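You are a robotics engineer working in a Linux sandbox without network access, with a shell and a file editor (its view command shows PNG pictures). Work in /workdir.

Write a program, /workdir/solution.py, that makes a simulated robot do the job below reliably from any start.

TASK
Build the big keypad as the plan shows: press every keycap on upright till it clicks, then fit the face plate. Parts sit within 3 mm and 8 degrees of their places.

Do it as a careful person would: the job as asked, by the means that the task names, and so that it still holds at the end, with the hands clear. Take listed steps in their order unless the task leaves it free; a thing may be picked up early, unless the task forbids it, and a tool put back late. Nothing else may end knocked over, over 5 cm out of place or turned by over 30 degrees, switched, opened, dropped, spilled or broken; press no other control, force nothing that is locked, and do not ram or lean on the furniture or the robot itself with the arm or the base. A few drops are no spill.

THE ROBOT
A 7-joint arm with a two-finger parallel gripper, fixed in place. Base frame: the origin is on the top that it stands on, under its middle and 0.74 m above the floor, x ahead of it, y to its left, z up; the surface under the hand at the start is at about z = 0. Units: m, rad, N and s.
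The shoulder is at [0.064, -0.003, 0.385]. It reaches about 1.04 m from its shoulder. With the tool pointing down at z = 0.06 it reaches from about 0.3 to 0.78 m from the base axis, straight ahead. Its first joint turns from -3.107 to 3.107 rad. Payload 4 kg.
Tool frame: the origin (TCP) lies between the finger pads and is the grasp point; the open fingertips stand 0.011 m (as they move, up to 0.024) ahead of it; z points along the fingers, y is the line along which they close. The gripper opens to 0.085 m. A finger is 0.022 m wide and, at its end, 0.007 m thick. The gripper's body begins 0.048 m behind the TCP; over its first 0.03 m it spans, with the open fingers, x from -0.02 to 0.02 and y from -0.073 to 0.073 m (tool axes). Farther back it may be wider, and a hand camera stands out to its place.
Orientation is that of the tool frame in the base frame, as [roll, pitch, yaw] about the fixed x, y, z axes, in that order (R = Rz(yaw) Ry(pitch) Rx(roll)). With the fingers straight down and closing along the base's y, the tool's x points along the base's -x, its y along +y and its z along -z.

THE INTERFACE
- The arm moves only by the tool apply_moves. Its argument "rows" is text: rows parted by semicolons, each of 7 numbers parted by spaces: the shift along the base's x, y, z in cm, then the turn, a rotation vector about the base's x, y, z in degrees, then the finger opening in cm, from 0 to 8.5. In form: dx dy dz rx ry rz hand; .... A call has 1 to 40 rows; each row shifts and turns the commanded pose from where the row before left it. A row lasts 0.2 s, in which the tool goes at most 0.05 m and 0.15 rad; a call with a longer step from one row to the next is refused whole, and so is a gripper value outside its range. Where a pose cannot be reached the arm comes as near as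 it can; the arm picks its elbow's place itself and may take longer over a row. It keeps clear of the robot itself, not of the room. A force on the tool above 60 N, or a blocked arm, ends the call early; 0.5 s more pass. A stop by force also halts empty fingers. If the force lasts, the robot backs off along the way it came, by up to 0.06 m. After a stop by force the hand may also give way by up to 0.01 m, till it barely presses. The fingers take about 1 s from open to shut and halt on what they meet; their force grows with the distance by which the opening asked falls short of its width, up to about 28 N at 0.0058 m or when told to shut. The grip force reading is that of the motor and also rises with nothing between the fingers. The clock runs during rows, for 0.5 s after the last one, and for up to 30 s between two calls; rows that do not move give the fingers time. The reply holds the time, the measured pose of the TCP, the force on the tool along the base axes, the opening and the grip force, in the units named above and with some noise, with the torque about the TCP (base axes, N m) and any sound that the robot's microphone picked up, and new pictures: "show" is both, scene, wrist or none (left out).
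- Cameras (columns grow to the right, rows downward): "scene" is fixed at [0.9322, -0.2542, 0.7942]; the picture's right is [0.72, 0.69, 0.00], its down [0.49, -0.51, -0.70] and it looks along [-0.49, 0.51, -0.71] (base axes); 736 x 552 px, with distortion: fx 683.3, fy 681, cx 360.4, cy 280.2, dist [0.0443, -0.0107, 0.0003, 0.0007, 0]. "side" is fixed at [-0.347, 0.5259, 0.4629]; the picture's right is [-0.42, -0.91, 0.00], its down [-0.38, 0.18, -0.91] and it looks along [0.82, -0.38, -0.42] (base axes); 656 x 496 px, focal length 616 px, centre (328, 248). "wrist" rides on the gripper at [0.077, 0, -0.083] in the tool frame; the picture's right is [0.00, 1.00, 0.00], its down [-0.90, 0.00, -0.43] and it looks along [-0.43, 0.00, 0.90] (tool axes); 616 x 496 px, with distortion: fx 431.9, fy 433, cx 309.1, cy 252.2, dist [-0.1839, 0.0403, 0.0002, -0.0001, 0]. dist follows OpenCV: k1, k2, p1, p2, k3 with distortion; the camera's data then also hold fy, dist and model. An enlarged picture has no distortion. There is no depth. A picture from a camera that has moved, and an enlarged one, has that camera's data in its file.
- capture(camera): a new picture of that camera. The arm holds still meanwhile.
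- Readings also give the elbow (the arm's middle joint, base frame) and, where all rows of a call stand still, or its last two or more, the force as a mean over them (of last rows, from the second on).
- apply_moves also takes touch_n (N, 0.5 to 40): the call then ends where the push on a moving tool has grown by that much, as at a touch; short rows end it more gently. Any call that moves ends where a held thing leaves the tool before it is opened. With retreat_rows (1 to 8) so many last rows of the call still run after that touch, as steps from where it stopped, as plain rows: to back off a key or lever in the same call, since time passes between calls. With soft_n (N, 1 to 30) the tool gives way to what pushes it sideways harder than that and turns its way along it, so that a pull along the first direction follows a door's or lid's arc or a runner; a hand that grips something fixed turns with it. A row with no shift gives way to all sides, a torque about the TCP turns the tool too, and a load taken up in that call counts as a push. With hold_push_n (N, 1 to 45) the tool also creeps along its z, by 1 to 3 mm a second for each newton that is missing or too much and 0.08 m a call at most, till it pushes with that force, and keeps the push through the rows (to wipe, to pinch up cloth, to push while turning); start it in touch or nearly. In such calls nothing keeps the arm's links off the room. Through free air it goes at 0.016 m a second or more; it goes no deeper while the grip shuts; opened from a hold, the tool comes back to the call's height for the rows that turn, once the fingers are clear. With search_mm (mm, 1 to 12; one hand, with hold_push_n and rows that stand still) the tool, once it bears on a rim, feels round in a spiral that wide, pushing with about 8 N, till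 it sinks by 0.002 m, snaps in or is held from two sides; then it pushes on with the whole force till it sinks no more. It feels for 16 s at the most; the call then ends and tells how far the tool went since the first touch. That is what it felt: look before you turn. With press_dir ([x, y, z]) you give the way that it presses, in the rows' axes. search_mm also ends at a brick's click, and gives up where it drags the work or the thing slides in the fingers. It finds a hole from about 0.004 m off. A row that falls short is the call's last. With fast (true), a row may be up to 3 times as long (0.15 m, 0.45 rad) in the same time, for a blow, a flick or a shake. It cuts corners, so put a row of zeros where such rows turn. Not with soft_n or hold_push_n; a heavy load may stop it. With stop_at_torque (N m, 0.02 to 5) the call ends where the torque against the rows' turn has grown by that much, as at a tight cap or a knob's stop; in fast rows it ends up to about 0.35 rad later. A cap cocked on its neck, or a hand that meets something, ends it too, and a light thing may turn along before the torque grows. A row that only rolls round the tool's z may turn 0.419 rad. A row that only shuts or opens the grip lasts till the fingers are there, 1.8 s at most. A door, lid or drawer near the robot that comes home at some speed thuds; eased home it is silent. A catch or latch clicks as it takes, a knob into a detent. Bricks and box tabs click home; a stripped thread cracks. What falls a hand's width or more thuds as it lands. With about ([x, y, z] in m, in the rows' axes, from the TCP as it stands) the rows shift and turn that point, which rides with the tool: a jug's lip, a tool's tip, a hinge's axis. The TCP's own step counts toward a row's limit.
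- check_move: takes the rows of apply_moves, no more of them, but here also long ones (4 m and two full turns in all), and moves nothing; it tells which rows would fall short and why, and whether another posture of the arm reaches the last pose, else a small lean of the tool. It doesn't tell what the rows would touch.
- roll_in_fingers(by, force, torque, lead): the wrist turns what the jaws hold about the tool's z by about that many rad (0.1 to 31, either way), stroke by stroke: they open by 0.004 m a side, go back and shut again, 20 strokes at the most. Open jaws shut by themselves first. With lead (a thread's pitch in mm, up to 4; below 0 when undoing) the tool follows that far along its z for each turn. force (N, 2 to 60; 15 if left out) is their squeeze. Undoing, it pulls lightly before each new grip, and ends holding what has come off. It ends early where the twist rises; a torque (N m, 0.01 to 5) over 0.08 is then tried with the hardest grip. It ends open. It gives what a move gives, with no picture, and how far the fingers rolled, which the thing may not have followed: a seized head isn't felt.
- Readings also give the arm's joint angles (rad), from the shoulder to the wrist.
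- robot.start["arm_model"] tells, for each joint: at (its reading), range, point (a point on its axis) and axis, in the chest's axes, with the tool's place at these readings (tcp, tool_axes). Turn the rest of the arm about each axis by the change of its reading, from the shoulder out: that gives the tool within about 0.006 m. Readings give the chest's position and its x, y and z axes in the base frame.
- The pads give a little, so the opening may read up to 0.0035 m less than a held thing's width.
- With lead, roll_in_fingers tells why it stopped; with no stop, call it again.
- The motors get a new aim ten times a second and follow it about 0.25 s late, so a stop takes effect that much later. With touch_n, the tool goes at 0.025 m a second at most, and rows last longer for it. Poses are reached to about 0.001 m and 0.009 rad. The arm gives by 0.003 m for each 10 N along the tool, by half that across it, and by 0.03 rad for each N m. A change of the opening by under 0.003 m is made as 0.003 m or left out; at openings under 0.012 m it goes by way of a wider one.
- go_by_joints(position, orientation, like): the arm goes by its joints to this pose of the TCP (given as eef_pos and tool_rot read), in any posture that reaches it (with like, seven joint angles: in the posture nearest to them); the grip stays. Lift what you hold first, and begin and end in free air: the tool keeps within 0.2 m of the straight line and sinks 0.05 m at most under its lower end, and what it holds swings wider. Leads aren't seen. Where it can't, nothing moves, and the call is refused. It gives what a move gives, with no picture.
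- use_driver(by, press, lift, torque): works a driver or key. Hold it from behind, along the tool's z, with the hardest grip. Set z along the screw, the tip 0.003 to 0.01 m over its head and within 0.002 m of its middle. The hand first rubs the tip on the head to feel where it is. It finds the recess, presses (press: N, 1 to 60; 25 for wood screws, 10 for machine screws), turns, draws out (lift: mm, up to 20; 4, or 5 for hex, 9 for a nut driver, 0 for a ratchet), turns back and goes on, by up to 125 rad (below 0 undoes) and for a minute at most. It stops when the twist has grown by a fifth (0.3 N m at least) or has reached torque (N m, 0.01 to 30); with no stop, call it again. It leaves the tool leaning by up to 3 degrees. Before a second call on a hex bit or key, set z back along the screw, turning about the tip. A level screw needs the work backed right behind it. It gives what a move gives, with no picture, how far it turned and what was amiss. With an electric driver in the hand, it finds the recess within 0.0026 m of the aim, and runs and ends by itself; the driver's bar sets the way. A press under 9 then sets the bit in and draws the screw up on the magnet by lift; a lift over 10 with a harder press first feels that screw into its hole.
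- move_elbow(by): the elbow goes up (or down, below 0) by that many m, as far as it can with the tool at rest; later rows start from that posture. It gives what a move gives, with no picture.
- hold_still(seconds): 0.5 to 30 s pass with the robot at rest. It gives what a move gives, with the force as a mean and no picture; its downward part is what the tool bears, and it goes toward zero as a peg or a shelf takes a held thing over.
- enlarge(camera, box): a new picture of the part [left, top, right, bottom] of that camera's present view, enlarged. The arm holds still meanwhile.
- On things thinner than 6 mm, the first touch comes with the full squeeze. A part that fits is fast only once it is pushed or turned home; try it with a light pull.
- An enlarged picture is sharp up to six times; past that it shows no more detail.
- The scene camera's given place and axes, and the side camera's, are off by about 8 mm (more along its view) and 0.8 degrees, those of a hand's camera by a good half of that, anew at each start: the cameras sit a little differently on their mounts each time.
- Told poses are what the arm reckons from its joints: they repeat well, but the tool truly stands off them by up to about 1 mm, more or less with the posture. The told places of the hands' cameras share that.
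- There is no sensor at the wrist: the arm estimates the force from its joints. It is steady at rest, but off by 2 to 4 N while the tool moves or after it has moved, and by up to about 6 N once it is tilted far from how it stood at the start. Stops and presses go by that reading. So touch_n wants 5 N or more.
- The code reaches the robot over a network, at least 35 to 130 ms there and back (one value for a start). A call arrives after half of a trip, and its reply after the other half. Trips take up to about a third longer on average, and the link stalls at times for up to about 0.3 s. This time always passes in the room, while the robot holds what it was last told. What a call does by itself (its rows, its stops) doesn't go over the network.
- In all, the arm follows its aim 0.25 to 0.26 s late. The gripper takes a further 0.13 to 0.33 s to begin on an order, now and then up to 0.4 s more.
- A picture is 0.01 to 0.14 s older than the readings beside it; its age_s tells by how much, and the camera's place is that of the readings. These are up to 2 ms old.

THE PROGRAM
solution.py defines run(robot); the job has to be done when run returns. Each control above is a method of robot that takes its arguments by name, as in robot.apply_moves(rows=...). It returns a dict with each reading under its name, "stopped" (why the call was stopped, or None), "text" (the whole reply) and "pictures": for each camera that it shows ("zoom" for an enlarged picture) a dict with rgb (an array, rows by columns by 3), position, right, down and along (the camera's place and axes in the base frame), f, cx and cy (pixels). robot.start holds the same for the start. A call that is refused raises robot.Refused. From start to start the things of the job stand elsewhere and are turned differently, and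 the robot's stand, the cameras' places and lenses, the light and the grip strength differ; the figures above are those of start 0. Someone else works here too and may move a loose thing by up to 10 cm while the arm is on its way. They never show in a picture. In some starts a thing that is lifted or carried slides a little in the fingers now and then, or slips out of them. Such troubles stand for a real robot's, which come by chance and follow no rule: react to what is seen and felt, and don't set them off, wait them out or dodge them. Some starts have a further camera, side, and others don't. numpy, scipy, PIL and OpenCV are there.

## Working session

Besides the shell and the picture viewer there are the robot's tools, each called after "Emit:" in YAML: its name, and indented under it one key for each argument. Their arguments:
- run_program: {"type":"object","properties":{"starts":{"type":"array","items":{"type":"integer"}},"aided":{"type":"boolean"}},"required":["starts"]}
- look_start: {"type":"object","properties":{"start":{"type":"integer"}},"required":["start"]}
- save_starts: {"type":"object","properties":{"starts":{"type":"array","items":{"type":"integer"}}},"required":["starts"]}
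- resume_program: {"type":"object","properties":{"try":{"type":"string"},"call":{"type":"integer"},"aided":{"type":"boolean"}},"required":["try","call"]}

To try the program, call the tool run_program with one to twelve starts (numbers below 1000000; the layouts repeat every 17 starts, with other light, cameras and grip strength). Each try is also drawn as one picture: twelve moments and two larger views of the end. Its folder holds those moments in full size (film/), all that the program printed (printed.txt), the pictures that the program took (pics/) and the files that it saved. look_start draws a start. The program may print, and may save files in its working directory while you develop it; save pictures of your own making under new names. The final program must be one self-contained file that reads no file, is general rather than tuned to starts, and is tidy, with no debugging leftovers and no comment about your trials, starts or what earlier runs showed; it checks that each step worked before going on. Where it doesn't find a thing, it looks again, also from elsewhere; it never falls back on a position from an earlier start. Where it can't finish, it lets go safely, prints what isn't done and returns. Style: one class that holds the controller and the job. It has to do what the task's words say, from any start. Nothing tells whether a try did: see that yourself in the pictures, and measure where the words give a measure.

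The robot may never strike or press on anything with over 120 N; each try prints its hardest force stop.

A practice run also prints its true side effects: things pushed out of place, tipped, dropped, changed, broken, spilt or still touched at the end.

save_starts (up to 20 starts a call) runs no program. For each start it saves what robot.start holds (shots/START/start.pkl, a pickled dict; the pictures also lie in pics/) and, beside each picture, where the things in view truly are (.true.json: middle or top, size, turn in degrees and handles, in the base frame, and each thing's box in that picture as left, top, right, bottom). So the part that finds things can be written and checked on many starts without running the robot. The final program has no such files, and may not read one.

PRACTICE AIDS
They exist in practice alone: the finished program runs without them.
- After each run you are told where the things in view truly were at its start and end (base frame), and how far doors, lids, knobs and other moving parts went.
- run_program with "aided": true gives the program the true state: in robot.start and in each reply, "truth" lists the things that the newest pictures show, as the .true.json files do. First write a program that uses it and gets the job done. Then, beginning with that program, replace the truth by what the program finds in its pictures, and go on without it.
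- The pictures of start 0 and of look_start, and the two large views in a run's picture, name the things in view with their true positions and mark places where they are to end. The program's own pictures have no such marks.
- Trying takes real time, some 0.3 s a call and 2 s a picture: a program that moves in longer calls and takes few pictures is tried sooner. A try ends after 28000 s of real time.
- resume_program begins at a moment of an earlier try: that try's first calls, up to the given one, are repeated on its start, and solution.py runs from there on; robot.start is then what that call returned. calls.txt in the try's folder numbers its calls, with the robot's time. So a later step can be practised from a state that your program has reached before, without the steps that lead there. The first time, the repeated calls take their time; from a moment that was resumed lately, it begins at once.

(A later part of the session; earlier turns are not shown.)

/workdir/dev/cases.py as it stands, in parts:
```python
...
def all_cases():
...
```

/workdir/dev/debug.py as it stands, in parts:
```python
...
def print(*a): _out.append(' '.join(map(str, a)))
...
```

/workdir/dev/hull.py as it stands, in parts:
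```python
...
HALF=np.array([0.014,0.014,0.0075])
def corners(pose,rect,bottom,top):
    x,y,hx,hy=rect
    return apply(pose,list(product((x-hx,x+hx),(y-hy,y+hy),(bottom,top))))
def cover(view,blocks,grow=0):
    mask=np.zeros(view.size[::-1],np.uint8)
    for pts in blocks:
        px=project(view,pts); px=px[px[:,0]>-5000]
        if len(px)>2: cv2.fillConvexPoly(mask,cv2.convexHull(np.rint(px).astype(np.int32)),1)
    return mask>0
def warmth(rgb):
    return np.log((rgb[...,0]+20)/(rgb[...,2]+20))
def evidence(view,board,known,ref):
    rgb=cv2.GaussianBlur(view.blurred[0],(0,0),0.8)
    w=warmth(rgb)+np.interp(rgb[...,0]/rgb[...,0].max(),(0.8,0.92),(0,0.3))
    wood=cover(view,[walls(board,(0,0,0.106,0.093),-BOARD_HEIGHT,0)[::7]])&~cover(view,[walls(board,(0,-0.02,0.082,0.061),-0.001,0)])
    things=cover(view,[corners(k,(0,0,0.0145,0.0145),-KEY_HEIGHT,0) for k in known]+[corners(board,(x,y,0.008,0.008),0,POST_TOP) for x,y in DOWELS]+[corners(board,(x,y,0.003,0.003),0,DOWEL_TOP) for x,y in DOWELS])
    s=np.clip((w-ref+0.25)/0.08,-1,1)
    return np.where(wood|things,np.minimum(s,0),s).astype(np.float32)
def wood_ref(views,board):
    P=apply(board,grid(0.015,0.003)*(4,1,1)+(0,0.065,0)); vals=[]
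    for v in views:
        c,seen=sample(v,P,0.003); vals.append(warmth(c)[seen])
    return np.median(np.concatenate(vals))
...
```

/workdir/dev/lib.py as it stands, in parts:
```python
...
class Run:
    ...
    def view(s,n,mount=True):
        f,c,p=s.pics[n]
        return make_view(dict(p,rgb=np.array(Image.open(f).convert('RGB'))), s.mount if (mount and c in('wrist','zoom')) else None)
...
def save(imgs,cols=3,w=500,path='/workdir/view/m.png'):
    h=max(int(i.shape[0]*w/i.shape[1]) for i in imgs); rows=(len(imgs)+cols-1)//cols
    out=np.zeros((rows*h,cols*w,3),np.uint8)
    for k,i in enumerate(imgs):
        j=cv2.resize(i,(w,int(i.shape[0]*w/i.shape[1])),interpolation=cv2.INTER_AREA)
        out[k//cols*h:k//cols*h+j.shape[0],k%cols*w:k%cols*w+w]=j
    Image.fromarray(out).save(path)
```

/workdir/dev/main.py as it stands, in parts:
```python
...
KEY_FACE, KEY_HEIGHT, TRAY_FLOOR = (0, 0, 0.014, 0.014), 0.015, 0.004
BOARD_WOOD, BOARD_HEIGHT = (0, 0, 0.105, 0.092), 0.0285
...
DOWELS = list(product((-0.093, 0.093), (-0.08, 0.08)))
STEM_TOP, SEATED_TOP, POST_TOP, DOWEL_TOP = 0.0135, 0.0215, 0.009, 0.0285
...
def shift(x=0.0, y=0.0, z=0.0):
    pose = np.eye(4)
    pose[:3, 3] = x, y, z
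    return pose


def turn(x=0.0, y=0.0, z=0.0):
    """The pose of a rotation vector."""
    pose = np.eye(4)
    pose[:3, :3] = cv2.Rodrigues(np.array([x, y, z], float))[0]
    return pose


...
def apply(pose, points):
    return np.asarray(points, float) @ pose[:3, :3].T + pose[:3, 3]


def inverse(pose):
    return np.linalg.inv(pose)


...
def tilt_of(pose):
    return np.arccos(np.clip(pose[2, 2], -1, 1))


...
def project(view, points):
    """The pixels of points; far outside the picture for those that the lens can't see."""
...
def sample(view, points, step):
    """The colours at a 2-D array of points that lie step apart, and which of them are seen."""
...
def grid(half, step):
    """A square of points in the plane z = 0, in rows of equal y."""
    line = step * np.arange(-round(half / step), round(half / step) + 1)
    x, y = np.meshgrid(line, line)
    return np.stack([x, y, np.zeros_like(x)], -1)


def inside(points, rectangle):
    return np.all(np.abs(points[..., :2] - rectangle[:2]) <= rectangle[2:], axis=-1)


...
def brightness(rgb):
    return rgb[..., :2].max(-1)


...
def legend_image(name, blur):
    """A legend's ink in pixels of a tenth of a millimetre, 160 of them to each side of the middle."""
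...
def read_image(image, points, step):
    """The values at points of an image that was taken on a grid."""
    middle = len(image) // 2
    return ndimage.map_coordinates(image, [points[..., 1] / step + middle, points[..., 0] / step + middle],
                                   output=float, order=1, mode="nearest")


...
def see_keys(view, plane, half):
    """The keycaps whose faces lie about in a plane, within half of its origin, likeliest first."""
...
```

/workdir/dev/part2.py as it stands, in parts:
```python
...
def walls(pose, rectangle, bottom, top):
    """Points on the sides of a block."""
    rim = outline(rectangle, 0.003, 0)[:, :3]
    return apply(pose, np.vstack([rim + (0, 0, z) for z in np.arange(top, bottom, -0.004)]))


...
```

View /workdir/view/m.png

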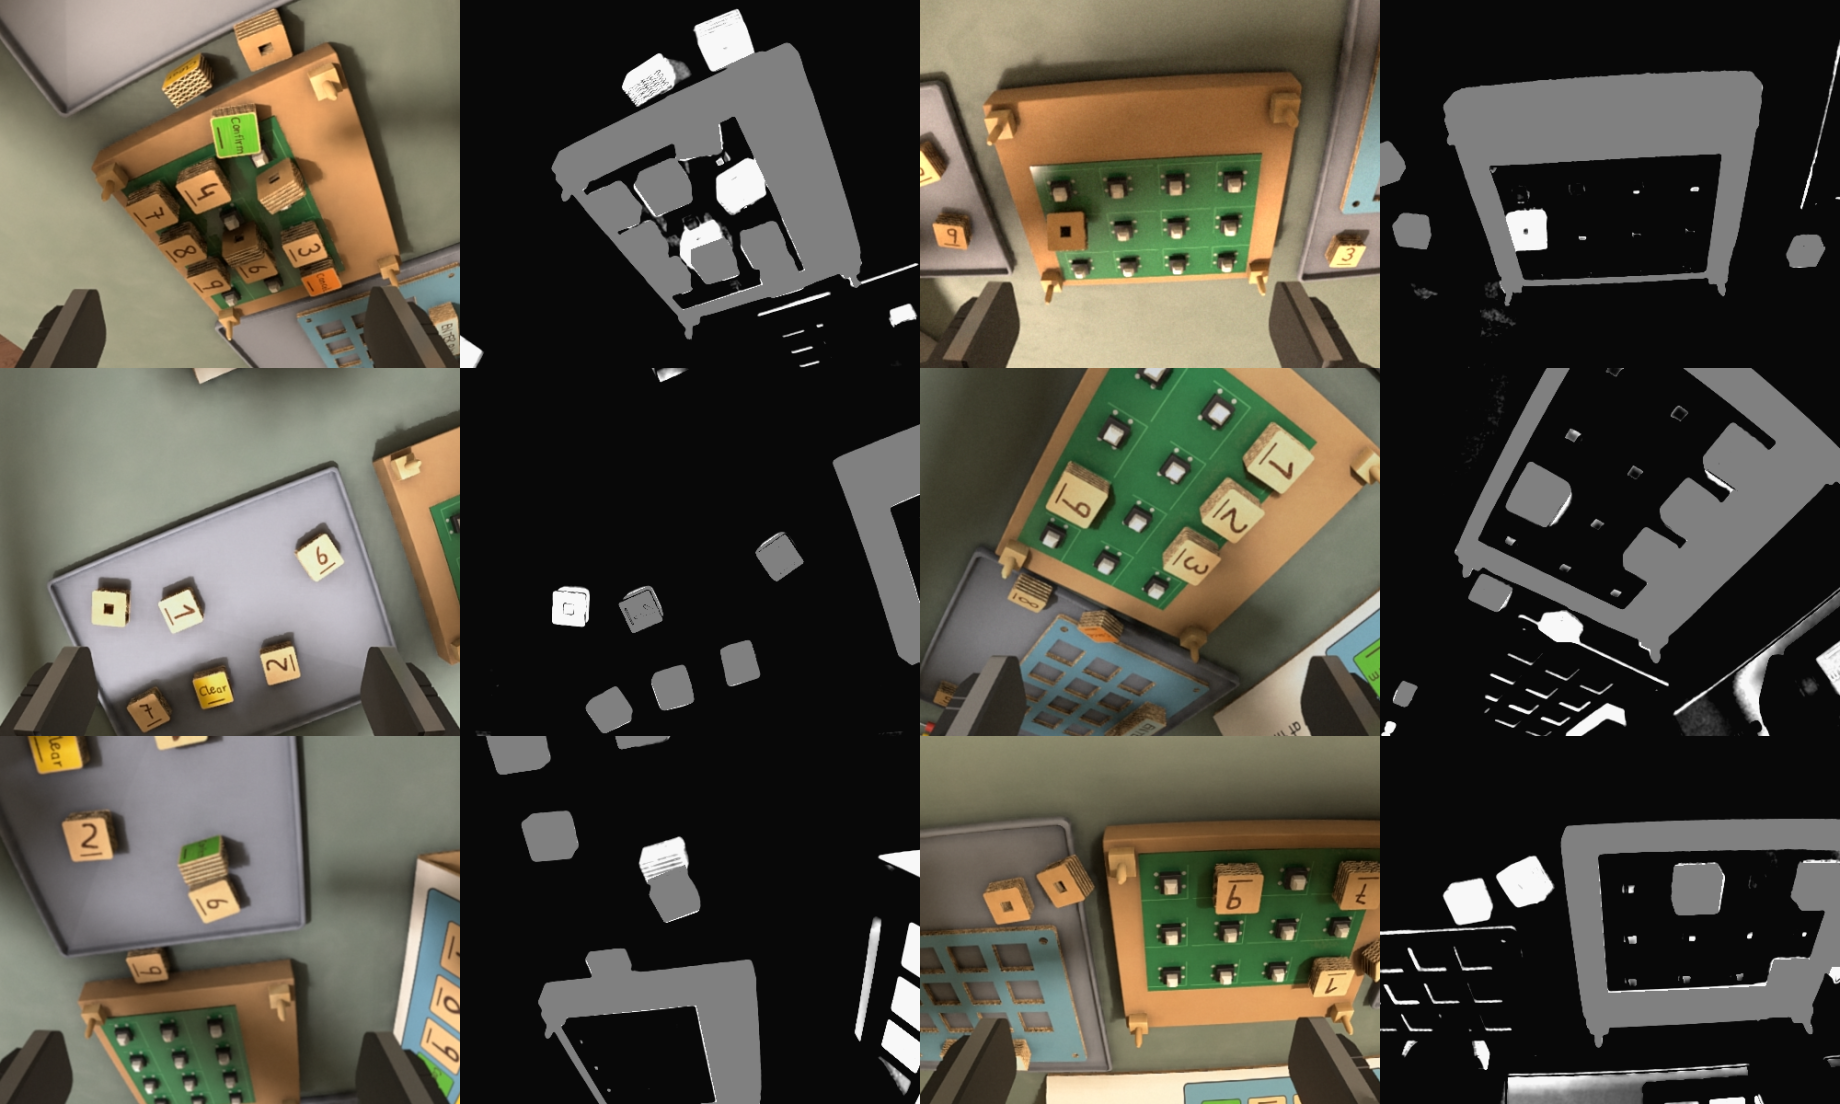

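```bash
cd /workdir/dev; cat > hull2.py <<'E'
from hull import *
from cases import all_cases
def votes_at(views,E,P):
    V=0
    for v,e in zip(views,E):
        px=project(v,P.reshape(len(P),-1,3)).astype(np.float32)
        V=V+cv2.remap(e,px,None,cv2.INTER_LINEAR,borderValue=0)
    return V.reshape(P.shape[:-1])/len(views)
U=np.array(list(product(np.linspace(-1,1,7),np.linspace(-1,1,7),np.linspace(-1,1,5))))
ON=np.abs(U)>0.999
EDGE=(ON.sum(1)==2)
SURF=(ON.sum(1)>=1)&(ON.sum(1)<3)
def block_pts(sel,grow): return U[sel]*HALF+ON[sel]*np.sign(U[sel])*grow
def fit_block(views,E,centre,lam=0.6,seed=0):
    step=0.001; n=36
    P=centre+step*(np.moveaxis(np.indices((2*n+1,)*3),0,-1)-n)
    V=votes_at(views,E,P)
    pin,pout,ps=block_pts(EDGE,-0.001),block_pts(EDGE,0.0012),block_pts(SURF,-0.001)[::2]
    pts=np.vstack([pin,pout,ps]); w=np.r_[np.full(len(pin),lam/len(pin)),np.full(len(pout),-lam/len(pout)),np.full(len(ps),1/len(ps))]
    def cost(x):
        Rm=Rotation.from_euler('ZYZ',x[3:].T).as_matrix()
        Q=(pts@Rm.transpose(0,2,1)+x[:3].T[:,None])/step+n
        return -ndimage.map_coordinates(V,np.moveaxis(Q,-1,0),order=1,mode='nearest')@w
    r=differential_evolution(cost,[(-0.012,0.012)]*3+[(-np.pi,np.pi),(0,1.7),(-0.9,0.9)],popsize=50,maxiter=60,tol=0.001,vectorized=True,updating='deferred',polish=False,seed=seed,strategy='currenttobest1bin',recombination=0.9)
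    pose=shift(*(centre+r.x[:3])); pose[:3,:3]=Rotation.from_euler('ZYZ',r.x[3:]).as_matrix()
    return pose,-r.fun
def peaks(views,E,point,table):
    step=0.003
    P=np.array([*point[:2],table+0.006])+grid(0.15,step)[None]+np.arange(22)[:,None,None,None]*np.array([0,0,step])
    V=ndimage.gaussian_filter(votes_at(views,E,P),1.7,mode='nearest')
    idx=np.argwhere((V==ndimage.maximum_filter(V,9))&(V>0.0))
    idx=sorted(idx,key=lambda i:-V[tuple(i)])
    return [(P[tuple(i)],V[tuple(i)]) for i in idx]
def truths(c):
    out={}
    for n in c['ring']:
        for t in c['R'].log[n-1][3].get('truth',[]):
            if t['name'].endswith('keycap'): out[tuple(t['centre'])]=t
    return list(out.values())
if __name__=='__main__':
    C=all_cases(); out={}
    for i in map(int,sys.argv[2:]):
        c=C[i]; t0=time.time(); views=[c['R'].view(n) for n in c['ring']]; ref=wood_ref(views,c['board'])
        E=[evidence(v,c['board'],c['known'],ref) for v in views]; TT=truths(c); line='case %d %s %d:'%(i,c['name'],c['truth']['tilt'])
        for p,s in peaks(views,E,c['point'],c['board'][2,3]-BOARD_HEIGHT)[:4]:
            pose,sc=fit_block(views,E,p)
            t=min(TT,key=lambda t:np.linalg.norm(t['centre']-pose[:3,3])); d=np.linalg.norm(t['centre']-pose[:3,3])
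            tl=np.degrees(tilt_of(pose)); tl=min(tl,180-tl); me=t['centre']==c['truth']['centre']
            line+=' | %s%.2f>%.2f d%.1f t%.0f/%d'%('*' if me else '',s,sc,d*1e3,tl,min(t['tilt'],180-t['tilt']))
            if me and (i not in out or sc>out[i][1]): out[i]=(pose,sc)
        print(line,'%.0fs'%(time.time()-t0),flush=True)
    pickle.dump(out,open(sys.argv[1],'wb'))
E
export OMP_NUM_THREADS=1; (timeout 560 python3 hull2.py m1.pkl $(seq 0 10) > o1.txt 2>&1 &  timeout 560 python3 hull2.py m2.pkl $(seq 11 21) > o2.txt 2>&1; wait); cat o1.txt o2.txt; python3 -c "import scipy; print(scipy.__version__)"
```

```text
case 0 Confirm 28: | *0.58>0.70 d3.7 t83/28 | 0.11>0.53 d1.2 t15/17 | *0.07>0.13 d65.0 t84/28 2s
case 1 2 90: | *0.82>1.18 d1.2 t86/90 | 0.00>0.09 d37.2 t58/4 1s
case 2 1 154: | *0.93>1.22 d1.2 t33/26 | 0.86>1.22 d0.5 t87/90 | 0.08>0.19 d37.9 t89/90 | 0.01>0.17 d0.8 t16/0 3s
case 3 Clear 90: | 0.92>1.19 d1.4 t23/26 | 0.84>1.17 d0.9 t87/90 | *0.65>1.07 d1.4 t88/90 | 0.04>0.18 d33.0 t86/90 3s
case 4 5 90: | 0.89>1.17 d1.3 t23/26 | 0.80>1.12 d1.3 t89/90 | 0.65>1.06 d1.4 t89/90 | *0.63>1.05 d1.4 t90/90 3s
case 5 Confirm 134: | *0.89>1.37 d1.4 t46/46 1s
case 6 9 34: | *0.96>1.46 d0.6 t31/34 | 0.87>1.33 d1.4 t43/45 1s
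case 7 8 26: | 0.87>1.32 d1.6 t43/45 | *0.55>0.73 d7.3 t41/26 | 0.16>0.45 d1.8 t35/34 | 0.00>0.09 d68.9 t6/0 3s
case 8 4 180: | *0.93>1.51 d0.5 t11/0 | 0.39>0.43 d197.3 t66/0 2s
case 9 1 149: | *0.98>1.46 d1.2 t29/31 | 0.00>0.07 d64.1 t68/0 2s
case 10 4 90: | *0.77>1.15 d1.1 t89/90 1s
case 11 Cancel 23: | *0.98>1.55 d1.2 t23/23 | 0.16>0.53 d2.6 t26/24 | 0.06>0.16 d41.3 t63/0 | 0.05>0.16 d41.6 t59/0 3s
case 12 7 90: | *0.74>1.10 d0.7 t87/90 | 0.08>0.21 d6.6 t22/0 | 0.06>0.20 d3.2 t10/0 | 0.05>0.11 d37.5 t87/0 3s
case 13 Clear 180: | *0.96>1.54 d1.2 t0/0 | 0.77>1.17 d1.1 t86/90 | 0.71>1.14 d1.5 t88/90 | 0.00>0.08 d49.3 t44/0 3s
case 14 6 138: | 0.98>1.53 d1.3 t22/23 | *0.97>1.45 d1.7 t38/42 | 0.70>1.00 d0.9 t89/90 | 0.06>0.12 d41.3 t61/0 3s
case 15 Confirm 90: | *0.86>1.25 d0.8 t90/90 | 0.00>0.08 d136.4 t59/0 2s
case 16 3 42: | *0.93>1.23 d1.2 t60/42 | 0.52>0.63 d184.8 t37/0 | *0.01>-0.04 d211.5 t61/42 2s
case 17 Cancel 34: | *0.93>1.16 d1.4 t65/34 | 0.92>1.22 d1.5 t45/41 | *0.19>0.51 d147.1 t39/34 2s
case 18 4 55: | *0.90>1.31 d2.3 t62/55 | 0.00>0.14 d147.4 t11/0 | 0.00>0.16 d72.2 t1/25 | 0.00>0.16 d92.4 t6/25 3s
case 19 2 26: | 0.93>1.31 d3.0 t58/55 | *0.22>0.29 d3.1 t83/26 | 0.00>0.15 d145.2 t6/0 | 0.00>0.14 d145.8 t6/0 3s
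case 20 5 161: | *0.92>1.33 d2.5 t22/19 | 0.02>0.12 d102.5 t53/26 | 0.01>0.12 d143.3 t51/0 | *0.00>0.11 d112.8 t54/19 3s
case 21 3 180: | *0.99>1.59 d3.5 t2/0 | 0.95>1.53 d3.6 t21/21 | *0.49>0.59 d189.9 t40/0 | 0.01>0.06 d18.0 t60/0 3s
1.16.1
```

```bash
cd /workdir/dev; cat > hull3.py <<'E'
from hull2 import *
def gradient(view,kind):
    L=np.log(cv2.GaussianBlur(view.blurred[0],(0,0),kind[0])+20)
    g=np.sqrt(sum(cv2.Sobel(L,-1,*d,scale=0.125)**2 for d in((1,0),(0,1))).mean(-1))
    return np.minimum(g/kind[1],1).astype(np.float32)
def fit_block(views,E,G,centre,lam,mu,seed=0):
    step=0.001; n=36
    P=centre+step*(np.moveaxis(np.indices((2*n+1,)*3),0,-1)-n)
    V=votes_at(views,E,P); W=votes_at(views,G,P)
    pin,pout,ps,pe=block_pts(EDGE,-0.001),block_pts(EDGE,0.0012),block_pts(SURF,-0.001)[::2],block_pts(EDGE,-0.0002)
    def cost(x):
        Rm=Rotation.from_euler('ZYZ',x[3:].T).as_matrix()
        def at(A,pts): return ndimage.map_coordinates(A,np.moveaxis((pts@Rm.transpose(0,2,1)+x[:3].T[:,None])/step+n,-1,0),order=1,mode='nearest').mean(1)
        return -(at(V,ps)+lam*(at(V,pin)-at(V,pout))+mu*(at(W,pe)-at(W,block_pts(EDGE,0.002))))
    r=differential_evolution(cost,[(-0.012,0.012)]*3+[(-np.pi,np.pi),(0,1.7),(-0.9,0.9)],popsize=60,maxiter=70,tol=0.001,vectorized=True,updating='deferred',polish=False,seed=seed,strategy='currenttobest1bin',recombination=0.9)
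    pose=shift(*(centre+r.x[:3])); pose[:3,:3]=Rotation.from_euler('ZYZ',r.x[3:]).as_matrix()
    return pose,-r.fun
if __name__=='__main__':
    C=all_cases(); out={}
    for i in map(int,sys.argv[2:]):
        c=C[i]; t0=time.time(); views=[c['R'].view(n) for n in c['ring']]; ref=wood_ref(views,c['board']); t=c['truth']
        E=[evidence(v,c['board'],c['known'],ref) for v in views]; line='case %2d %7s %3d:'%(i,c['name'],min(t['tilt'],180-t['tilt']))
        p=min(peaks(views,E,c['point'],c['board'][2,3]-BOARD_HEIGHT)[:4],key=lambda q:np.linalg.norm(q[0]-t['centre']))[0]
        for kind,lam,mu in (((1,0.08),0.6,1),((1,0.08),0.6,3),((1,0.04),0.6,2),((1.5,0.05),0.6,3),((0.7,0.1),0.3,2)):
            G=[gradient(v,kind) for v in views]
            pose,sc=fit_block(views,E,G,p,lam,mu); d=np.linalg.norm(t['centre']-pose[:3,3]); tl=np.degrees(tilt_of(pose)); tl=min(tl,180-tl)
            line+=' | %.2f d%.1f t%2.0f'%(sc,d*1e3,tl)
        if t['tilt']<60:
            line+=' legend:'
            for v in views:
                ks=[k for h in (0.019,0.05) for k in see_keys(v,shift(*t['centre'][:2],h),0.05) if k.name==c['name']]
                line+='Y' if ks else '.'
        print(line,flush=True)
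E
export OMP_NUM_THREADS=1; (timeout 560 python3 hull3.py m1.pkl $(seq 0 10) > o1.txt 2>&1 &  timeout 560 python3 hull3.py m2.pkl $(seq 11 21) > o2.txt 2>&1; wait); cat o1.txt o2.txt
```

```text
case  0 Confirm  28: | 0.81 d7.3 t56 | 1.18 d1.9 t23 | 0.91 d1.4 t22 | 0.92 d7.9 t54 | 0.90 d0.8 t23 legend:..Y.Y..
case  1       2  90: | 1.36 d1.2 t87 | 1.74 d1.2 t88 | 1.43 d0.9 t86 | 1.56 d1.2 t87 | 1.39 d1.1 t88
case  2       1  26: | 1.36 d0.7 t28 | 1.70 d0.7 t26 | 1.45 d0.9 t26 | 1.64 d0.9 t27 | 1.31 d0.8 t27
case  3   Clear  90: | 1.22 d1.2 t89 | 1.55 d1.2 t90 | 1.33 d1.2 t89 | 1.44 d1.0 t89 | 1.26 d1.1 t90
case  4       5  90: | 1.14 d0.5 t87 | 1.35 d0.9 t89 | 1.15 d0.9 t90 | 1.19 d0.6 t88 | 1.13 d0.9 t90
case  5 Confirm  46: | 1.48 d1.1 t45 | 1.76 d1.1 t44 | 1.48 d1.1 t44 | 1.55 d1.2 t46 | 1.43 d1.1 t44
case  6       9  34: | 1.56 d0.6 t30 | 1.80 d0.6 t32 | 1.52 d0.8 t30 | 1.66 d1.1 t33 | 1.47 d0.4 t32 legend:.......
case  7       8  26: | 0.89 d7.2 t42 | 1.03 d7.4 t90 | 0.98 d7.0 t41 | 1.11 d6.8 t43 | 0.82 d7.4 t90 legend:.Y.....
case  8       4   0: | 1.71 d0.6 t 2 | 2.14 d0.6 t 2 | 1.92 d0.7 t 2 | 2.12 d0.8 t 3 | 1.61 d0.7 t 2
case  9       1  31: | 1.62 d1.3 t29 | 1.98 d1.2 t30 | 1.77 d1.9 t30 | 1.92 d1.8 t31 | 1.57 d1.1 t29
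case 10       4  90: | 1.36 d0.8 t89 | 1.82 d0.7 t89 | 1.53 d0.7 t90 | 1.66 d0.7 t90 | 1.40 d0.6 t89
case 11  Cancel  23: | 1.70 d1.2 t23 | 2.02 d1.4 t22 | 1.73 d1.3 t22 | 1.86 d1.4 t22 | 1.63 d1.3 t22 legend:.Y....Y
case 12       7  90: | 1.26 d0.6 t89 | 1.58 d0.4 t88 | 1.40 d0.7 t89 | 1.44 d1.0 t86 | 1.25 d0.4 t89
case 13   Clear   0: | 1.75 d0.7 t 1 | 2.20 d0.7 t 2 | 1.93 d1.0 t 1 | 2.15 d0.9 t 0 | 1.67 d0.5 t 2
case 14       6  42: | 1.60 d0.8 t37 | 1.94 d0.7 t38 | 1.61 d0.8 t37 | 1.75 d0.8 t37 | 1.58 d0.7 t38
case 15 Confirm  90: | 1.48 d1.1 t90 | 2.00 d1.4 t89 | 1.63 d1.1 t90 | 1.86 d1.3 t90 | 1.55 d1.0 t89
case 16       3  42: | 1.36 d1.1 t43 | 1.64 d1.0 t43 | 1.40 d1.0 t43 | 1.50 d1.1 t43 | 1.34 d1.1 t42 legend:.......
case 17  Cancel  34: | 1.21 d3.9 t83 | 1.52 d1.6 t42 | 1.28 d1.7 t42 | 1.32 d8.2 t42 | 1.25 d1.6 t41 legend:.......
case 18       4  55: | 1.38 d1.8 t57 | 1.60 d1.8 t57 | 1.42 d1.8 t58 | 1.55 d1.8 t57 | 1.29 d2.0 t58 legend:.......
case 19       2  26: | 0.36 d9.2 t84 | 0.65 d11.7 t53 | 0.43 d8.9 t83 | 0.60 d12.2 t54 | 0.44 d9.9 t81 legend:Y..Y...
case 20       5  19: | 1.41 d2.6 t21 | 1.61 d2.7 t21 | 1.42 d2.8 t21 | 1.51 d3.2 t21 | 1.30 d2.7 t21
case 21       3   0: | 1.78 d3.5 t 3 | 2.17 d3.4 t 4 | 1.86 d3.6 t 2 | 2.07 d3.5 t 2 | 1.69 d3.2 t 2
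```

```bash
cd /workdir/dev; cat > feat2.py <<'E'
from hull2 import *
C=all_cases(); imgs=[]
for a in sys.argv[1:]:
    i,k=map(int,a.split(':')); c=C[i]; v=c['R'].view(c['ring'][k]); T=np.array(c['truth']['centre'])
    P=v.camera.copy(); P[:3,3]=T
    rgb=cv2.GaussianBlur(sample(v,apply(P,grid(0.06,0.0005)),0.0005)[0],(0,0),1)
    w=sample(v,apply(c['board'],grid(0.015,0.003)*(4,1,1)+(0,0.065,0)),0.003); w=w[0][w[1]]
    f=lambda x: np.log((x[...,0]+3)/(x[...,1]+3))-0.5*np.log((x[...,1]+3)/(x[...,2]+3))*0
    g=lambda x: np.log((x[...,0]+3)/(x[...,1]+3))-0.7*np.log((x[...,1]+3)/(x[...,2]+3))
    imgs+=[rgb.astype(np.uint8)]+[np.dstack([np.clip(128+(np.median(h(w))-h(rgb))*800,0,255)]*3).astype(np.uint8) for h in (f,g)]
save(imgs,9,200)
E
python3 feat2.py 7:0 7:2 7:4 0:1 0:3 0:5 19:0 19:2 19:5
```

```text
(no output)
```

View /workdir/view/m.png

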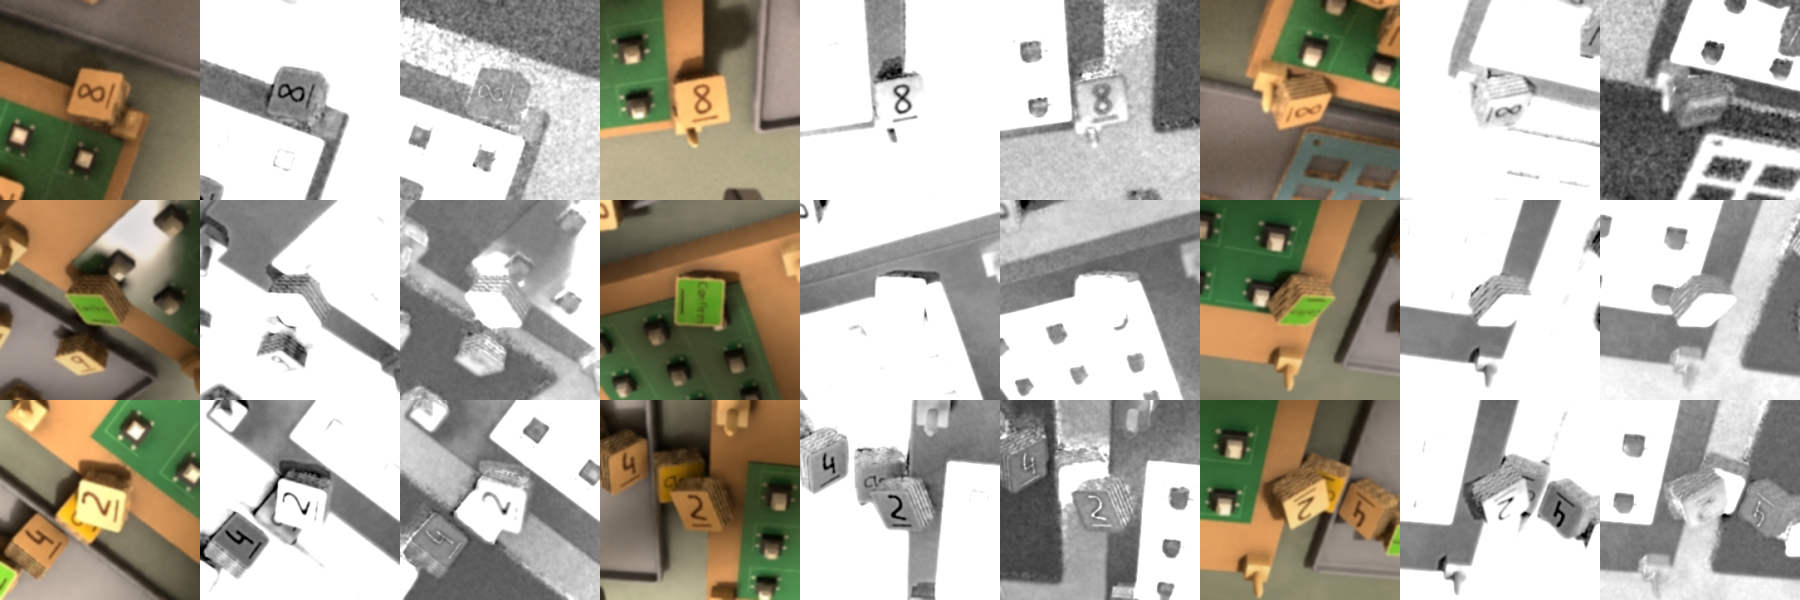

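```bash
cd /workdir/dev; cat > hull4.py <<'E'
from hull3 import *
def hue(rgb):
    r,g,b=np.log(np.moveaxis(rgb,-1,0)+3); return 1.7*g-r-0.7*b
def evidence(view,board,known,ref,low):
    rgb=cv2.GaussianBlur(view.blurred[0],(0,0),0.8)
    w=warmth(rgb)+np.interp(rgb[...,0]/rgb[...,0].max(),(0.8,0.92),(0,0.3))
    wood=cover(view,[walls(board,(0,0,0.106,0.093),-BOARD_HEIGHT,0)[::7]])&~cover(view,[walls(board,(0,-0.02,0.082,0.061),-0.001,0)])
    things=cover(view,[corners(k,(0,0,0.0145,0.0145),-KEY_HEIGHT,0) for k in known]+[corners(board,(x,y,0.008,0.008),0,POST_TOP) for x,y in DOWELS]+[corners(board,(x,y,0.003,0.003),0,DOWEL_TOP) for x,y in DOWELS])
    s=np.clip((w-ref+0.25)/0.08,-1,1)
    if wood.any() and low is not None:
        h=hue(rgb)[wood]; s[wood]=np.minimum(s[wood],np.clip((h-np.median(h)-0.025)/0.04,low,1))
    elif low is None: things|=wood
    return np.where(things,np.minimum(s,0),s).astype(np.float32)
def fit_block(views,E,G,centre,board,mode):
    step=0.001; n=36
    P=centre+step*(np.moveaxis(np.indices((2*n+1,)*3),0,-1)-n)
    V=votes_at(views,E,P); W=votes_at(views,G,P)
    Q=apply(inverse(board),P); solid=Q[...,2]<np.where(inside(Q,BOARD_WOOD),0,-BOARD_HEIGHT)-0.003
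    V[solid]=np.minimum(V[solid],0)
    mu,kap,surf=mode; Cv=V+mu*W
    pe,po,ps=block_pts(EDGE,-0.0004),block_pts(EDGE,0.0016),block_pts(SURF,-0.001)[::3]
    def cost(x):
        Rm=Rotation.from_euler('ZYZ',x[3:].T).as_matrix()
        def at(A,pts): return ndimage.map_coordinates(A,np.moveaxis((pts@Rm.transpose(0,2,1)+x[:3].T[:,None])/step+n,-1,0),order=1,mode='nearest').mean(1)
        return -(at(Cv,pe)-kap*at(Cv,po)+(surf and surf*at(V,ps)))
    r=differential_evolution(cost,[(-0.012,0.012)]*3+[(-np.pi,np.pi),(0,1.7),(-0.9,0.9)],popsize=60,maxiter=80,tol=0.001,vectorized=True,updating='deferred',polish=False,seed=0,strategy='currenttobest1bin',recombination=0.9)
    pose=shift(*(centre+r.x[:3])); pose[:3,:3]=Rotation.from_euler('ZYZ',r.x[3:]).as_matrix()
    return pose,-r.fun
if __name__=='__main__':
    C=all_cases(); out={}
    for i in map(int,sys.argv[2:]):
        c=C[i]; views=[c['R'].view(n) for n in c['ring']]; ref=wood_ref(views,c['board']); t=c['truth']
        line='case %2d %7s %3d:'%(i,c['name'],min(t['tilt'],180-t['tilt'])); G=[gradient(v,(0.8,0.09)) for v in views]; TT=truths(c)
        for low,mode in ((None,(3,0.7,0)),(0,(3,0.7,0)),(-0.4,(3,0.7,0)),(-0.4,(3,1,1.5)),(-0.4,(2,0.5,0))):
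            E=[evidence(v,c['board'],c['known'],ref,low) for v in views]
            Pk=[q for q in peaks(views,E,c['point'],c['board'][2,3]-BOARD_HEIGHT) if apply(inverse(c['board']),q[0])[1]<0.17]
            p,s=min(Pk[:4],key=lambda q:np.linalg.norm(q[0]-t['centre']))
            false=[q for q in Pk if min(np.linalg.norm(q[0]-u['centre']) for u in TT)>0.02][:1]
            pose,sc=fit_block(views,E,G,p,c['board'],mode); d=np.linalg.norm(t['centre']-pose[:3,3]); tl=np.degrees(tilt_of(pose)); tl=min(tl,180-tl)
            line+=' | %.2f %.2f d%.1f t%2.0f'%(s,sc,d*1e3,tl)+''.join(' (%.1f %.1f)'%(q[1],fit_block(views,E,G,q[0],c['board'],mode)[1]) for q in false)
        print(line,flush=True)
E
export OMP_NUM_THREADS=1; (timeout 560 python3 hull4.py m1.pkl $(seq 0 10) > o1.txt 2>&1 &  timeout 560 python3 hull4.py m2.pkl $(seq 11 21) > o2.txt 2>&1; wait); cat o1.txt o2.txt
```

```text
case  0 Confirm  28: | 0.58 1.50 d1.6 t24 (0.1 0.6) | 0.94 1.78 d1.0 t26 (0.1 0.6) | 0.94 1.80 d1.0 t26 (0.0 0.8) | 0.94 2.48 d1.1 t26 (0.0 0.4) | 0.94 1.73 d1.0 t26 (0.0 0.6)
case  1       2  90: | 0.82 1.66 d1.1 t86 (0.0 0.8) | 0.83 1.67 d1.5 t90 (0.1 0.9) | 0.82 1.68 d1.4 t90 (0.0 0.9) | 0.82 2.24 d1.3 t87 (0.0 0.5) | 0.82 1.58 d1.5 t90 (0.0 0.8)
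case  2       1  26: | 0.93 1.42 d0.7 t25 (0.1 0.8) | 0.93 1.42 d0.7 t24 (0.2 0.8) | 0.92 1.41 d0.7 t25 (0.2 0.8) | 0.92 2.09 d0.8 t27 (0.2 0.4) | 0.92 1.33 d0.5 t25 (0.2 0.7)
case  3   Clear  90: | 0.65 1.62 d1.4 t90 (0.0 0.8) | 0.66 1.63 d1.4 t90 (0.1 0.8) | 0.66 1.63 d1.4 t89 (0.0 1.0) | 0.66 2.02 d1.3 t90 (0.0 0.4) | 0.66 1.52 d1.6 t89 (0.0 0.9)
case  4       5  90: | 0.63 1.39 d1.3 t86 (0.0 0.8) | 0.63 1.39 d1.3 t86 (0.1 0.9) | 0.63 1.39 d1.3 t86 (0.1 0.8) | 0.63 1.68 d1.0 t87 (0.1 0.5) | 0.63 1.32 d1.1 t88 (0.1 0.8)
case  5 Confirm  46: | 0.89 1.61 d1.7 t46 | 0.90 1.62 d1.4 t43 (0.2 0.9) | 0.90 1.62 d1.4 t43 (0.1 0.9) | 0.90 2.34 d1.1 t44 (0.1 0.6) | 0.90 1.58 d1.3 t43 (0.1 0.7)
case  6       9  34: | 0.96 1.73 d0.4 t31 | 0.96 1.72 d0.4 t31 (0.1 0.5) | 0.96 1.72 d0.5 t31 (0.0 0.8) | 0.96 2.49 d0.7 t31 (0.0 0.4) | 0.96 1.72 d0.4 t31 (0.0 0.7)
case  7       8  26: | 0.55 1.32 d7.4 t43 (0.0 0.4) | 0.65 1.36 d7.3 t43 (0.2 0.7) | 0.59 1.36 d7.3 t43 (0.0 0.8) | 0.59 1.62 d7.2 t42 (0.0 0.5) | 0.59 1.24 d1.5 t25 (0.0 0.7)
case  8       4   0: | 0.93 1.65 d0.7 t 4 | 0.93 1.65 d0.7 t 4 | 0.93 1.65 d0.7 t 4 | 0.93 2.66 d1.0 t 6 | 0.93 1.48 d0.6 t 4
case  9       1  31: | 0.98 1.67 d1.2 t29 (0.0 0.5) | 0.98 1.67 d1.2 t29 (0.1 0.6) | 0.98 1.67 d1.2 t29 | 0.98 2.62 d1.2 t30 | 0.98 1.56 d1.2 t29
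case 10       4  90: | 0.77 1.68 d0.9 t86 | 0.77 1.68 d0.9 t86 (0.1 0.6) | 0.77 1.68 d0.9 t86 | 0.77 2.09 d1.0 t87 | 0.77 1.47 d1.0 t86
case 11  Cancel  23: | 0.98 1.86 d1.3 t24 (0.1 0.9) | 0.98 1.86 d1.3 t24 (0.1 1.0) | 0.98 1.86 d1.3 t24 (0.1 0.9) | 0.98 2.75 d1.3 t23 (0.1 0.4) | 0.98 1.79 d1.2 t25 (0.1 0.8)
case 12       7  90: | 0.74 1.59 d1.1 t86 (0.0 0.8) | 0.79 1.59 d1.1 t86 (0.1 0.8) | 0.78 1.59 d1.0 t86 (0.1 0.9) | 0.78 2.07 d1.1 t86 (0.1 0.6) | 0.78 1.47 d1.0 t86 (0.1 0.8)
case 13   Clear   0: | 0.96 1.67 d0.8 t 2 (0.0 0.8) | 0.96 1.67 d0.8 t 2 (0.1 0.9) | 0.96 1.67 d0.8 t 2 | 0.96 2.62 d1.0 t 3 | 0.96 1.52 d0.8 t 2
case 14       6  42: | 0.97 1.75 d0.8 t39 (0.1 0.8) | 0.97 1.79 d0.8 t39 (0.2 0.9) | 0.97 1.81 d0.8 t39 (0.1 0.9) | 0.97 2.69 d0.9 t39 (0.1 0.5) | 0.97 1.74 d0.7 t39 (0.1 0.8)
case 15 Confirm  90: | 0.86 1.69 d1.2 t88 (0.0 0.4) | 0.86 1.69 d1.2 t88 (0.1 0.9) | 0.86 1.69 d1.2 t88 | 0.86 2.36 d1.1 t88 | 0.86 1.46 d1.1 t88
case 16       3  42: | 0.93 1.27 d2.8 t15 (0.5 0.9) | 0.93 1.37 d5.5 t11 (0.5 0.9) | 0.92 1.47 d1.7 t40 (0.5 0.9) | 0.92 2.13 d1.9 t41 (0.5 1.0) | 0.92 1.32 d3.2 t17 (0.5 0.8)
case 17  Cancel  34: | 0.93 1.46 d2.1 t33 (0.2 0.8) | 0.94 1.45 d1.9 t42 (0.2 0.8) | 0.93 1.47 d1.7 t41 (0.2 0.8) | 0.93 2.08 d1.9 t42 (0.2 0.8) | 0.93 1.36 d8.7 t50 (0.2 0.7)
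case 18       4  55: | 0.90 1.47 d1.4 t54 (0.0 0.4) | 0.90 1.47 d1.4 t54 (0.2 0.9) | 0.90 1.47 d1.4 t54 (0.1 0.8) | 0.90 2.14 d1.9 t59 (0.1 0.6) | 0.90 1.45 d1.2 t54 (0.1 0.6)
case 19       2  26: | 0.22 0.99 d11.7 t61 (0.0 0.5) | 0.39 1.13 d13.7 t58 (0.1 0.9) | 0.33 1.09 d13.6 t58 (0.1 0.8) | 0.33 0.84 d8.3 t53 (0.1 0.5) | 0.33 1.03 d2.5 t23 (0.1 0.7)
case 20       5  19: | 0.92 1.43 d3.0 t20 (0.0 0.4) | 0.92 1.43 d2.9 t21 (0.2 0.9) | 0.92 1.43 d2.9 t21 (0.1 0.8) | 0.92 2.07 d3.2 t18 (0.1 0.5) | 0.92 1.44 d2.8 t20 (0.1 0.7)
case 21       3   0: | 0.99 1.72 d3.3 t 2 (0.5 0.9) | 0.99 1.72 d3.3 t 2 (0.5 0.9) | 0.99 1.72 d3.3 t 2 (0.5 0.9) | 0.99 2.74 d3.7 t 3 (0.5 1.0) | 0.99 1.59 d3.3 t 2 (0.5 0.8)
```

```bash
cd /workdir/dev; cat > hull5.py <<'E'
from hull4 import *
def leads(views,middle,names):
    points=grid(0.0115,0.0005)
    marks=[ndimage.gaussian_filter(inside(points,(0,0,0.004,0.004)).astype(float),2)]
    marks+=[np.rot90(read_image(legend_image(name,0.001),points,1e-4),k) for name,k in product(names,range(4))]
    out=[]
    for pose in (middle,middle@turn(x=np.pi)):
        face=pose@shift(z=0.0075); L=[]
        for view in views:
            eye=(inverse(face)@view.camera)[:3,3]
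            if eye[2]>0.3*np.linalg.norm(eye):
                dark=-brightness(sample(view,apply(face,grid(0.014,0.0005)),0.0005)[0])
                lk=[cv2.matchTemplate(dark,m.astype(np.float32),cv2.TM_CCOEFF_NORMED).max() for m in marks]
                L.append((max(lk[1:]),lk[0]))
        out.append(np.array(L).reshape(-1,2))
    return out
if __name__=='__main__':
    C=all_cases(); out={}
    for i in map(int,sys.argv[2:]):
        c=C[i]; views=[c['R'].view(n) for n in c['ring']]; ref=wood_ref(views,c['board']); t=c['truth']
        line='case %2d %7s %3d:'%(i,c['name'],t['tilt']); G=[gradient(v,(0.8,0.09)) for v in views]
        E=[evidence(v,c['board'],c['known'],ref,-0.4) for v in views]
        p,s=min(peaks(views,E,c['point'],c['board'][2,3]-BOARD_HEIGHT)[:4],key=lambda q:np.linalg.norm(q[0]-t['centre']))
        for mode in ((3,0.5,1),(5,0.7,1.5),(2,0.8,0.5),(4,0.8,1)):
            pose,sc=fit_block(views,E,G,p,c['board'],mode); d=np.linalg.norm(t['centre']-pose[:3,3]); tl=np.degrees(tilt_of(pose)); tl=min(tl,180-tl)
            line+=' | %.2f d%.1f t%2.0f'%(sc,d*1e3,tl)
        A,B=leads(views,pose,[c['name']])
        line+='  A %+.2f B %+.2f'%tuple((np.maximum(x,0)**3@(1,-1)).sum() for x in(A,B))+' Adir %s'%pose[:3,2].round(1)
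        print(line,flush=True)
E
export OMP_NUM_THREADS=1; (timeout 560 python3 hull5.py m1.pkl $(seq 0 10) > o1.txt 2>&1 &  timeout 560 python3 hull5.py m2.pkl $(seq 11 21) > o2.txt 2>&1; wait); cat o1.txt o2.txt
```

```text
case  0 Confirm  28: | 3.10 d1.0 t26 | 3.83 d1.0 t26 | 1.74 d1.1 t26 | 2.75 d1.1 t25  A +3.43 B +0.00 Adir [-0.4  0.2  0.9]
case  1       2  90: | 2.82 d1.2 t87 | 3.52 d1.1 t86 | 1.58 d1.5 t89 | 2.52 d1.3 t87  A -0.23 B +0.32 Adir [-1.  -0.2 -0. ]
case  2       1 154: | 2.45 d0.6 t24 | 3.09 d0.7 t25 | 1.42 d0.5 t26 | 2.23 d0.8 t25  A -4.34 B +0.00 Adir [ 0.4 -0.1  0.9]
case  3   Clear  90: | 2.69 d1.4 t90 | 3.36 d1.2 t90 | 1.46 d1.4 t89 | 2.38 d1.2 t90  A -0.35 B +0.00 Adir [1.  0.1 0. ]
case  4       5  90: | 2.38 d1.1 t89 | 2.93 d1.2 t86 | 1.23 d1.0 t88 | 2.04 d1.2 t86  A +0.05 B -0.27 Adir [ 1.  -0.   0.1]
case  5 Confirm 134: | 2.89 d1.2 t43 | 3.54 d1.2 t43 | 1.63 d1.3 t43 | 2.53 d1.2 t43  A -3.91 B +0.00 Adir [0.7 0.  0.7]
case  6       9  34: | 3.11 d0.4 t31 | 3.74 d0.7 t31 | 1.75 d0.5 t31 | 2.67 d0.7 t31  A +3.09 B +0.00 Adir [-0.2 -0.5  0.9]
case  7       8  26: | 2.13 d1.6 t25 | 2.72 d7.3 t42 | 1.18 d7.1 t42 | 1.95 d7.3 t42  A +0.56 B +0.00 Adir [ 0.5 -0.5  0.7]
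case  8       4 180: | 2.81 d0.7 t 4 | 3.66 d0.8 t 3 | 1.72 d0.7 t 5 | 2.71 d0.7 t 4  A -3.97 B +0.00 Adir [-0. -0.  1.]
case  9       1 149: | 2.92 d1.2 t29 | 3.70 d1.2 t29 | 1.73 d1.2 t29 | 2.71 d1.2 t29  A -5.39 B +0.00 Adir [ 0.5 -0.   0.9]
case 10       4  90: | 2.57 d1.0 t88 | 3.33 d0.8 t88 | 1.49 d0.9 t86 | 2.43 d0.9 t87  A -0.56 B +0.09 Adir [ 1.  -0.1 -0.1]
case 11  Cancel  23: | 3.24 d1.2 t24 | 4.01 d1.3 t23 | 1.90 d1.3 t24 | 2.92 d1.3 t23  A +4.12 B +0.00 Adir [0.4 0.  0.9]
case 12       7  90: | 2.60 d1.1 t86 | 3.28 d1.1 t86 | 1.47 d1.1 t86 | 2.37 d1.1 t86  A +0.19 B -0.03 Adir [ 1.  -0.   0.1]
case 13   Clear 180: | 2.86 d0.8 t 2 | 3.71 d0.5 t 0 | 1.72 d0.9 t 2 | 2.72 d0.6 t 1  A -5.46 B +0.00 Adir [-0. -0.  1.]
case 14       6 138: | 3.15 d0.7 t39 | 3.89 d0.7 t40 | 1.84 d0.9 t39 | 2.84 d0.8 t39  A -2.27 B +0.00 Adir [-0.6  0.   0.8]
case 15 Confirm  90: | 2.71 d1.0 t88 | 3.61 d1.2 t88 | 1.56 d1.1 t88 | 2.63 d1.1 t88  A -0.31 B +0.38 Adir [ 1.   0.1 -0. ]
case 16       3  42: | 2.49 d4.1 t29 | 3.02 d4.1 t29 | 1.46 d1.8 t40 | 2.33 d1.6 t41  A +1.00 B +0.00 Adir [-0.7 -0.   0.7]
case 17  Cancel  34: | 2.53 d8.4 t54 | 3.28 d1.7 t41 | 1.41 d1.8 t42 | 2.32 d1.7 t41  A +0.34 B +0.00 Adir [-0.6  0.1  0.8]
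case 18       4  55: | 2.74 d1.3 t54 | 3.35 d1.5 t54 | 1.47 d1.8 t59 | 2.34 d1.8 t58  A +1.71 B +0.00 Adir [0.8 0.  0.5]
case 19       2  26: | 1.68 d2.4 t18 | 1.96 d9.3 t53 | 0.77 d9.4 t53 | 1.35 d9.4 t53  A +0.17 B +0.00 Adir [0.7 0.4 0.6]
case 20       5 161: | 2.66 d2.8 t19 | 3.19 d2.9 t20 | 1.46 d2.9 t22 | 2.26 d2.9 t21  A -4.98 B +0.00 Adir [ 0.4 -0.   0.9]
case 21       3 180: | 2.98 d3.4 t 0 | 3.79 d3.4 t 0 | 1.80 d3.6 t 4 | 2.80 d3.4 t 0  A -5.58 B +0.00 Adir [0. 0. 1.]
```

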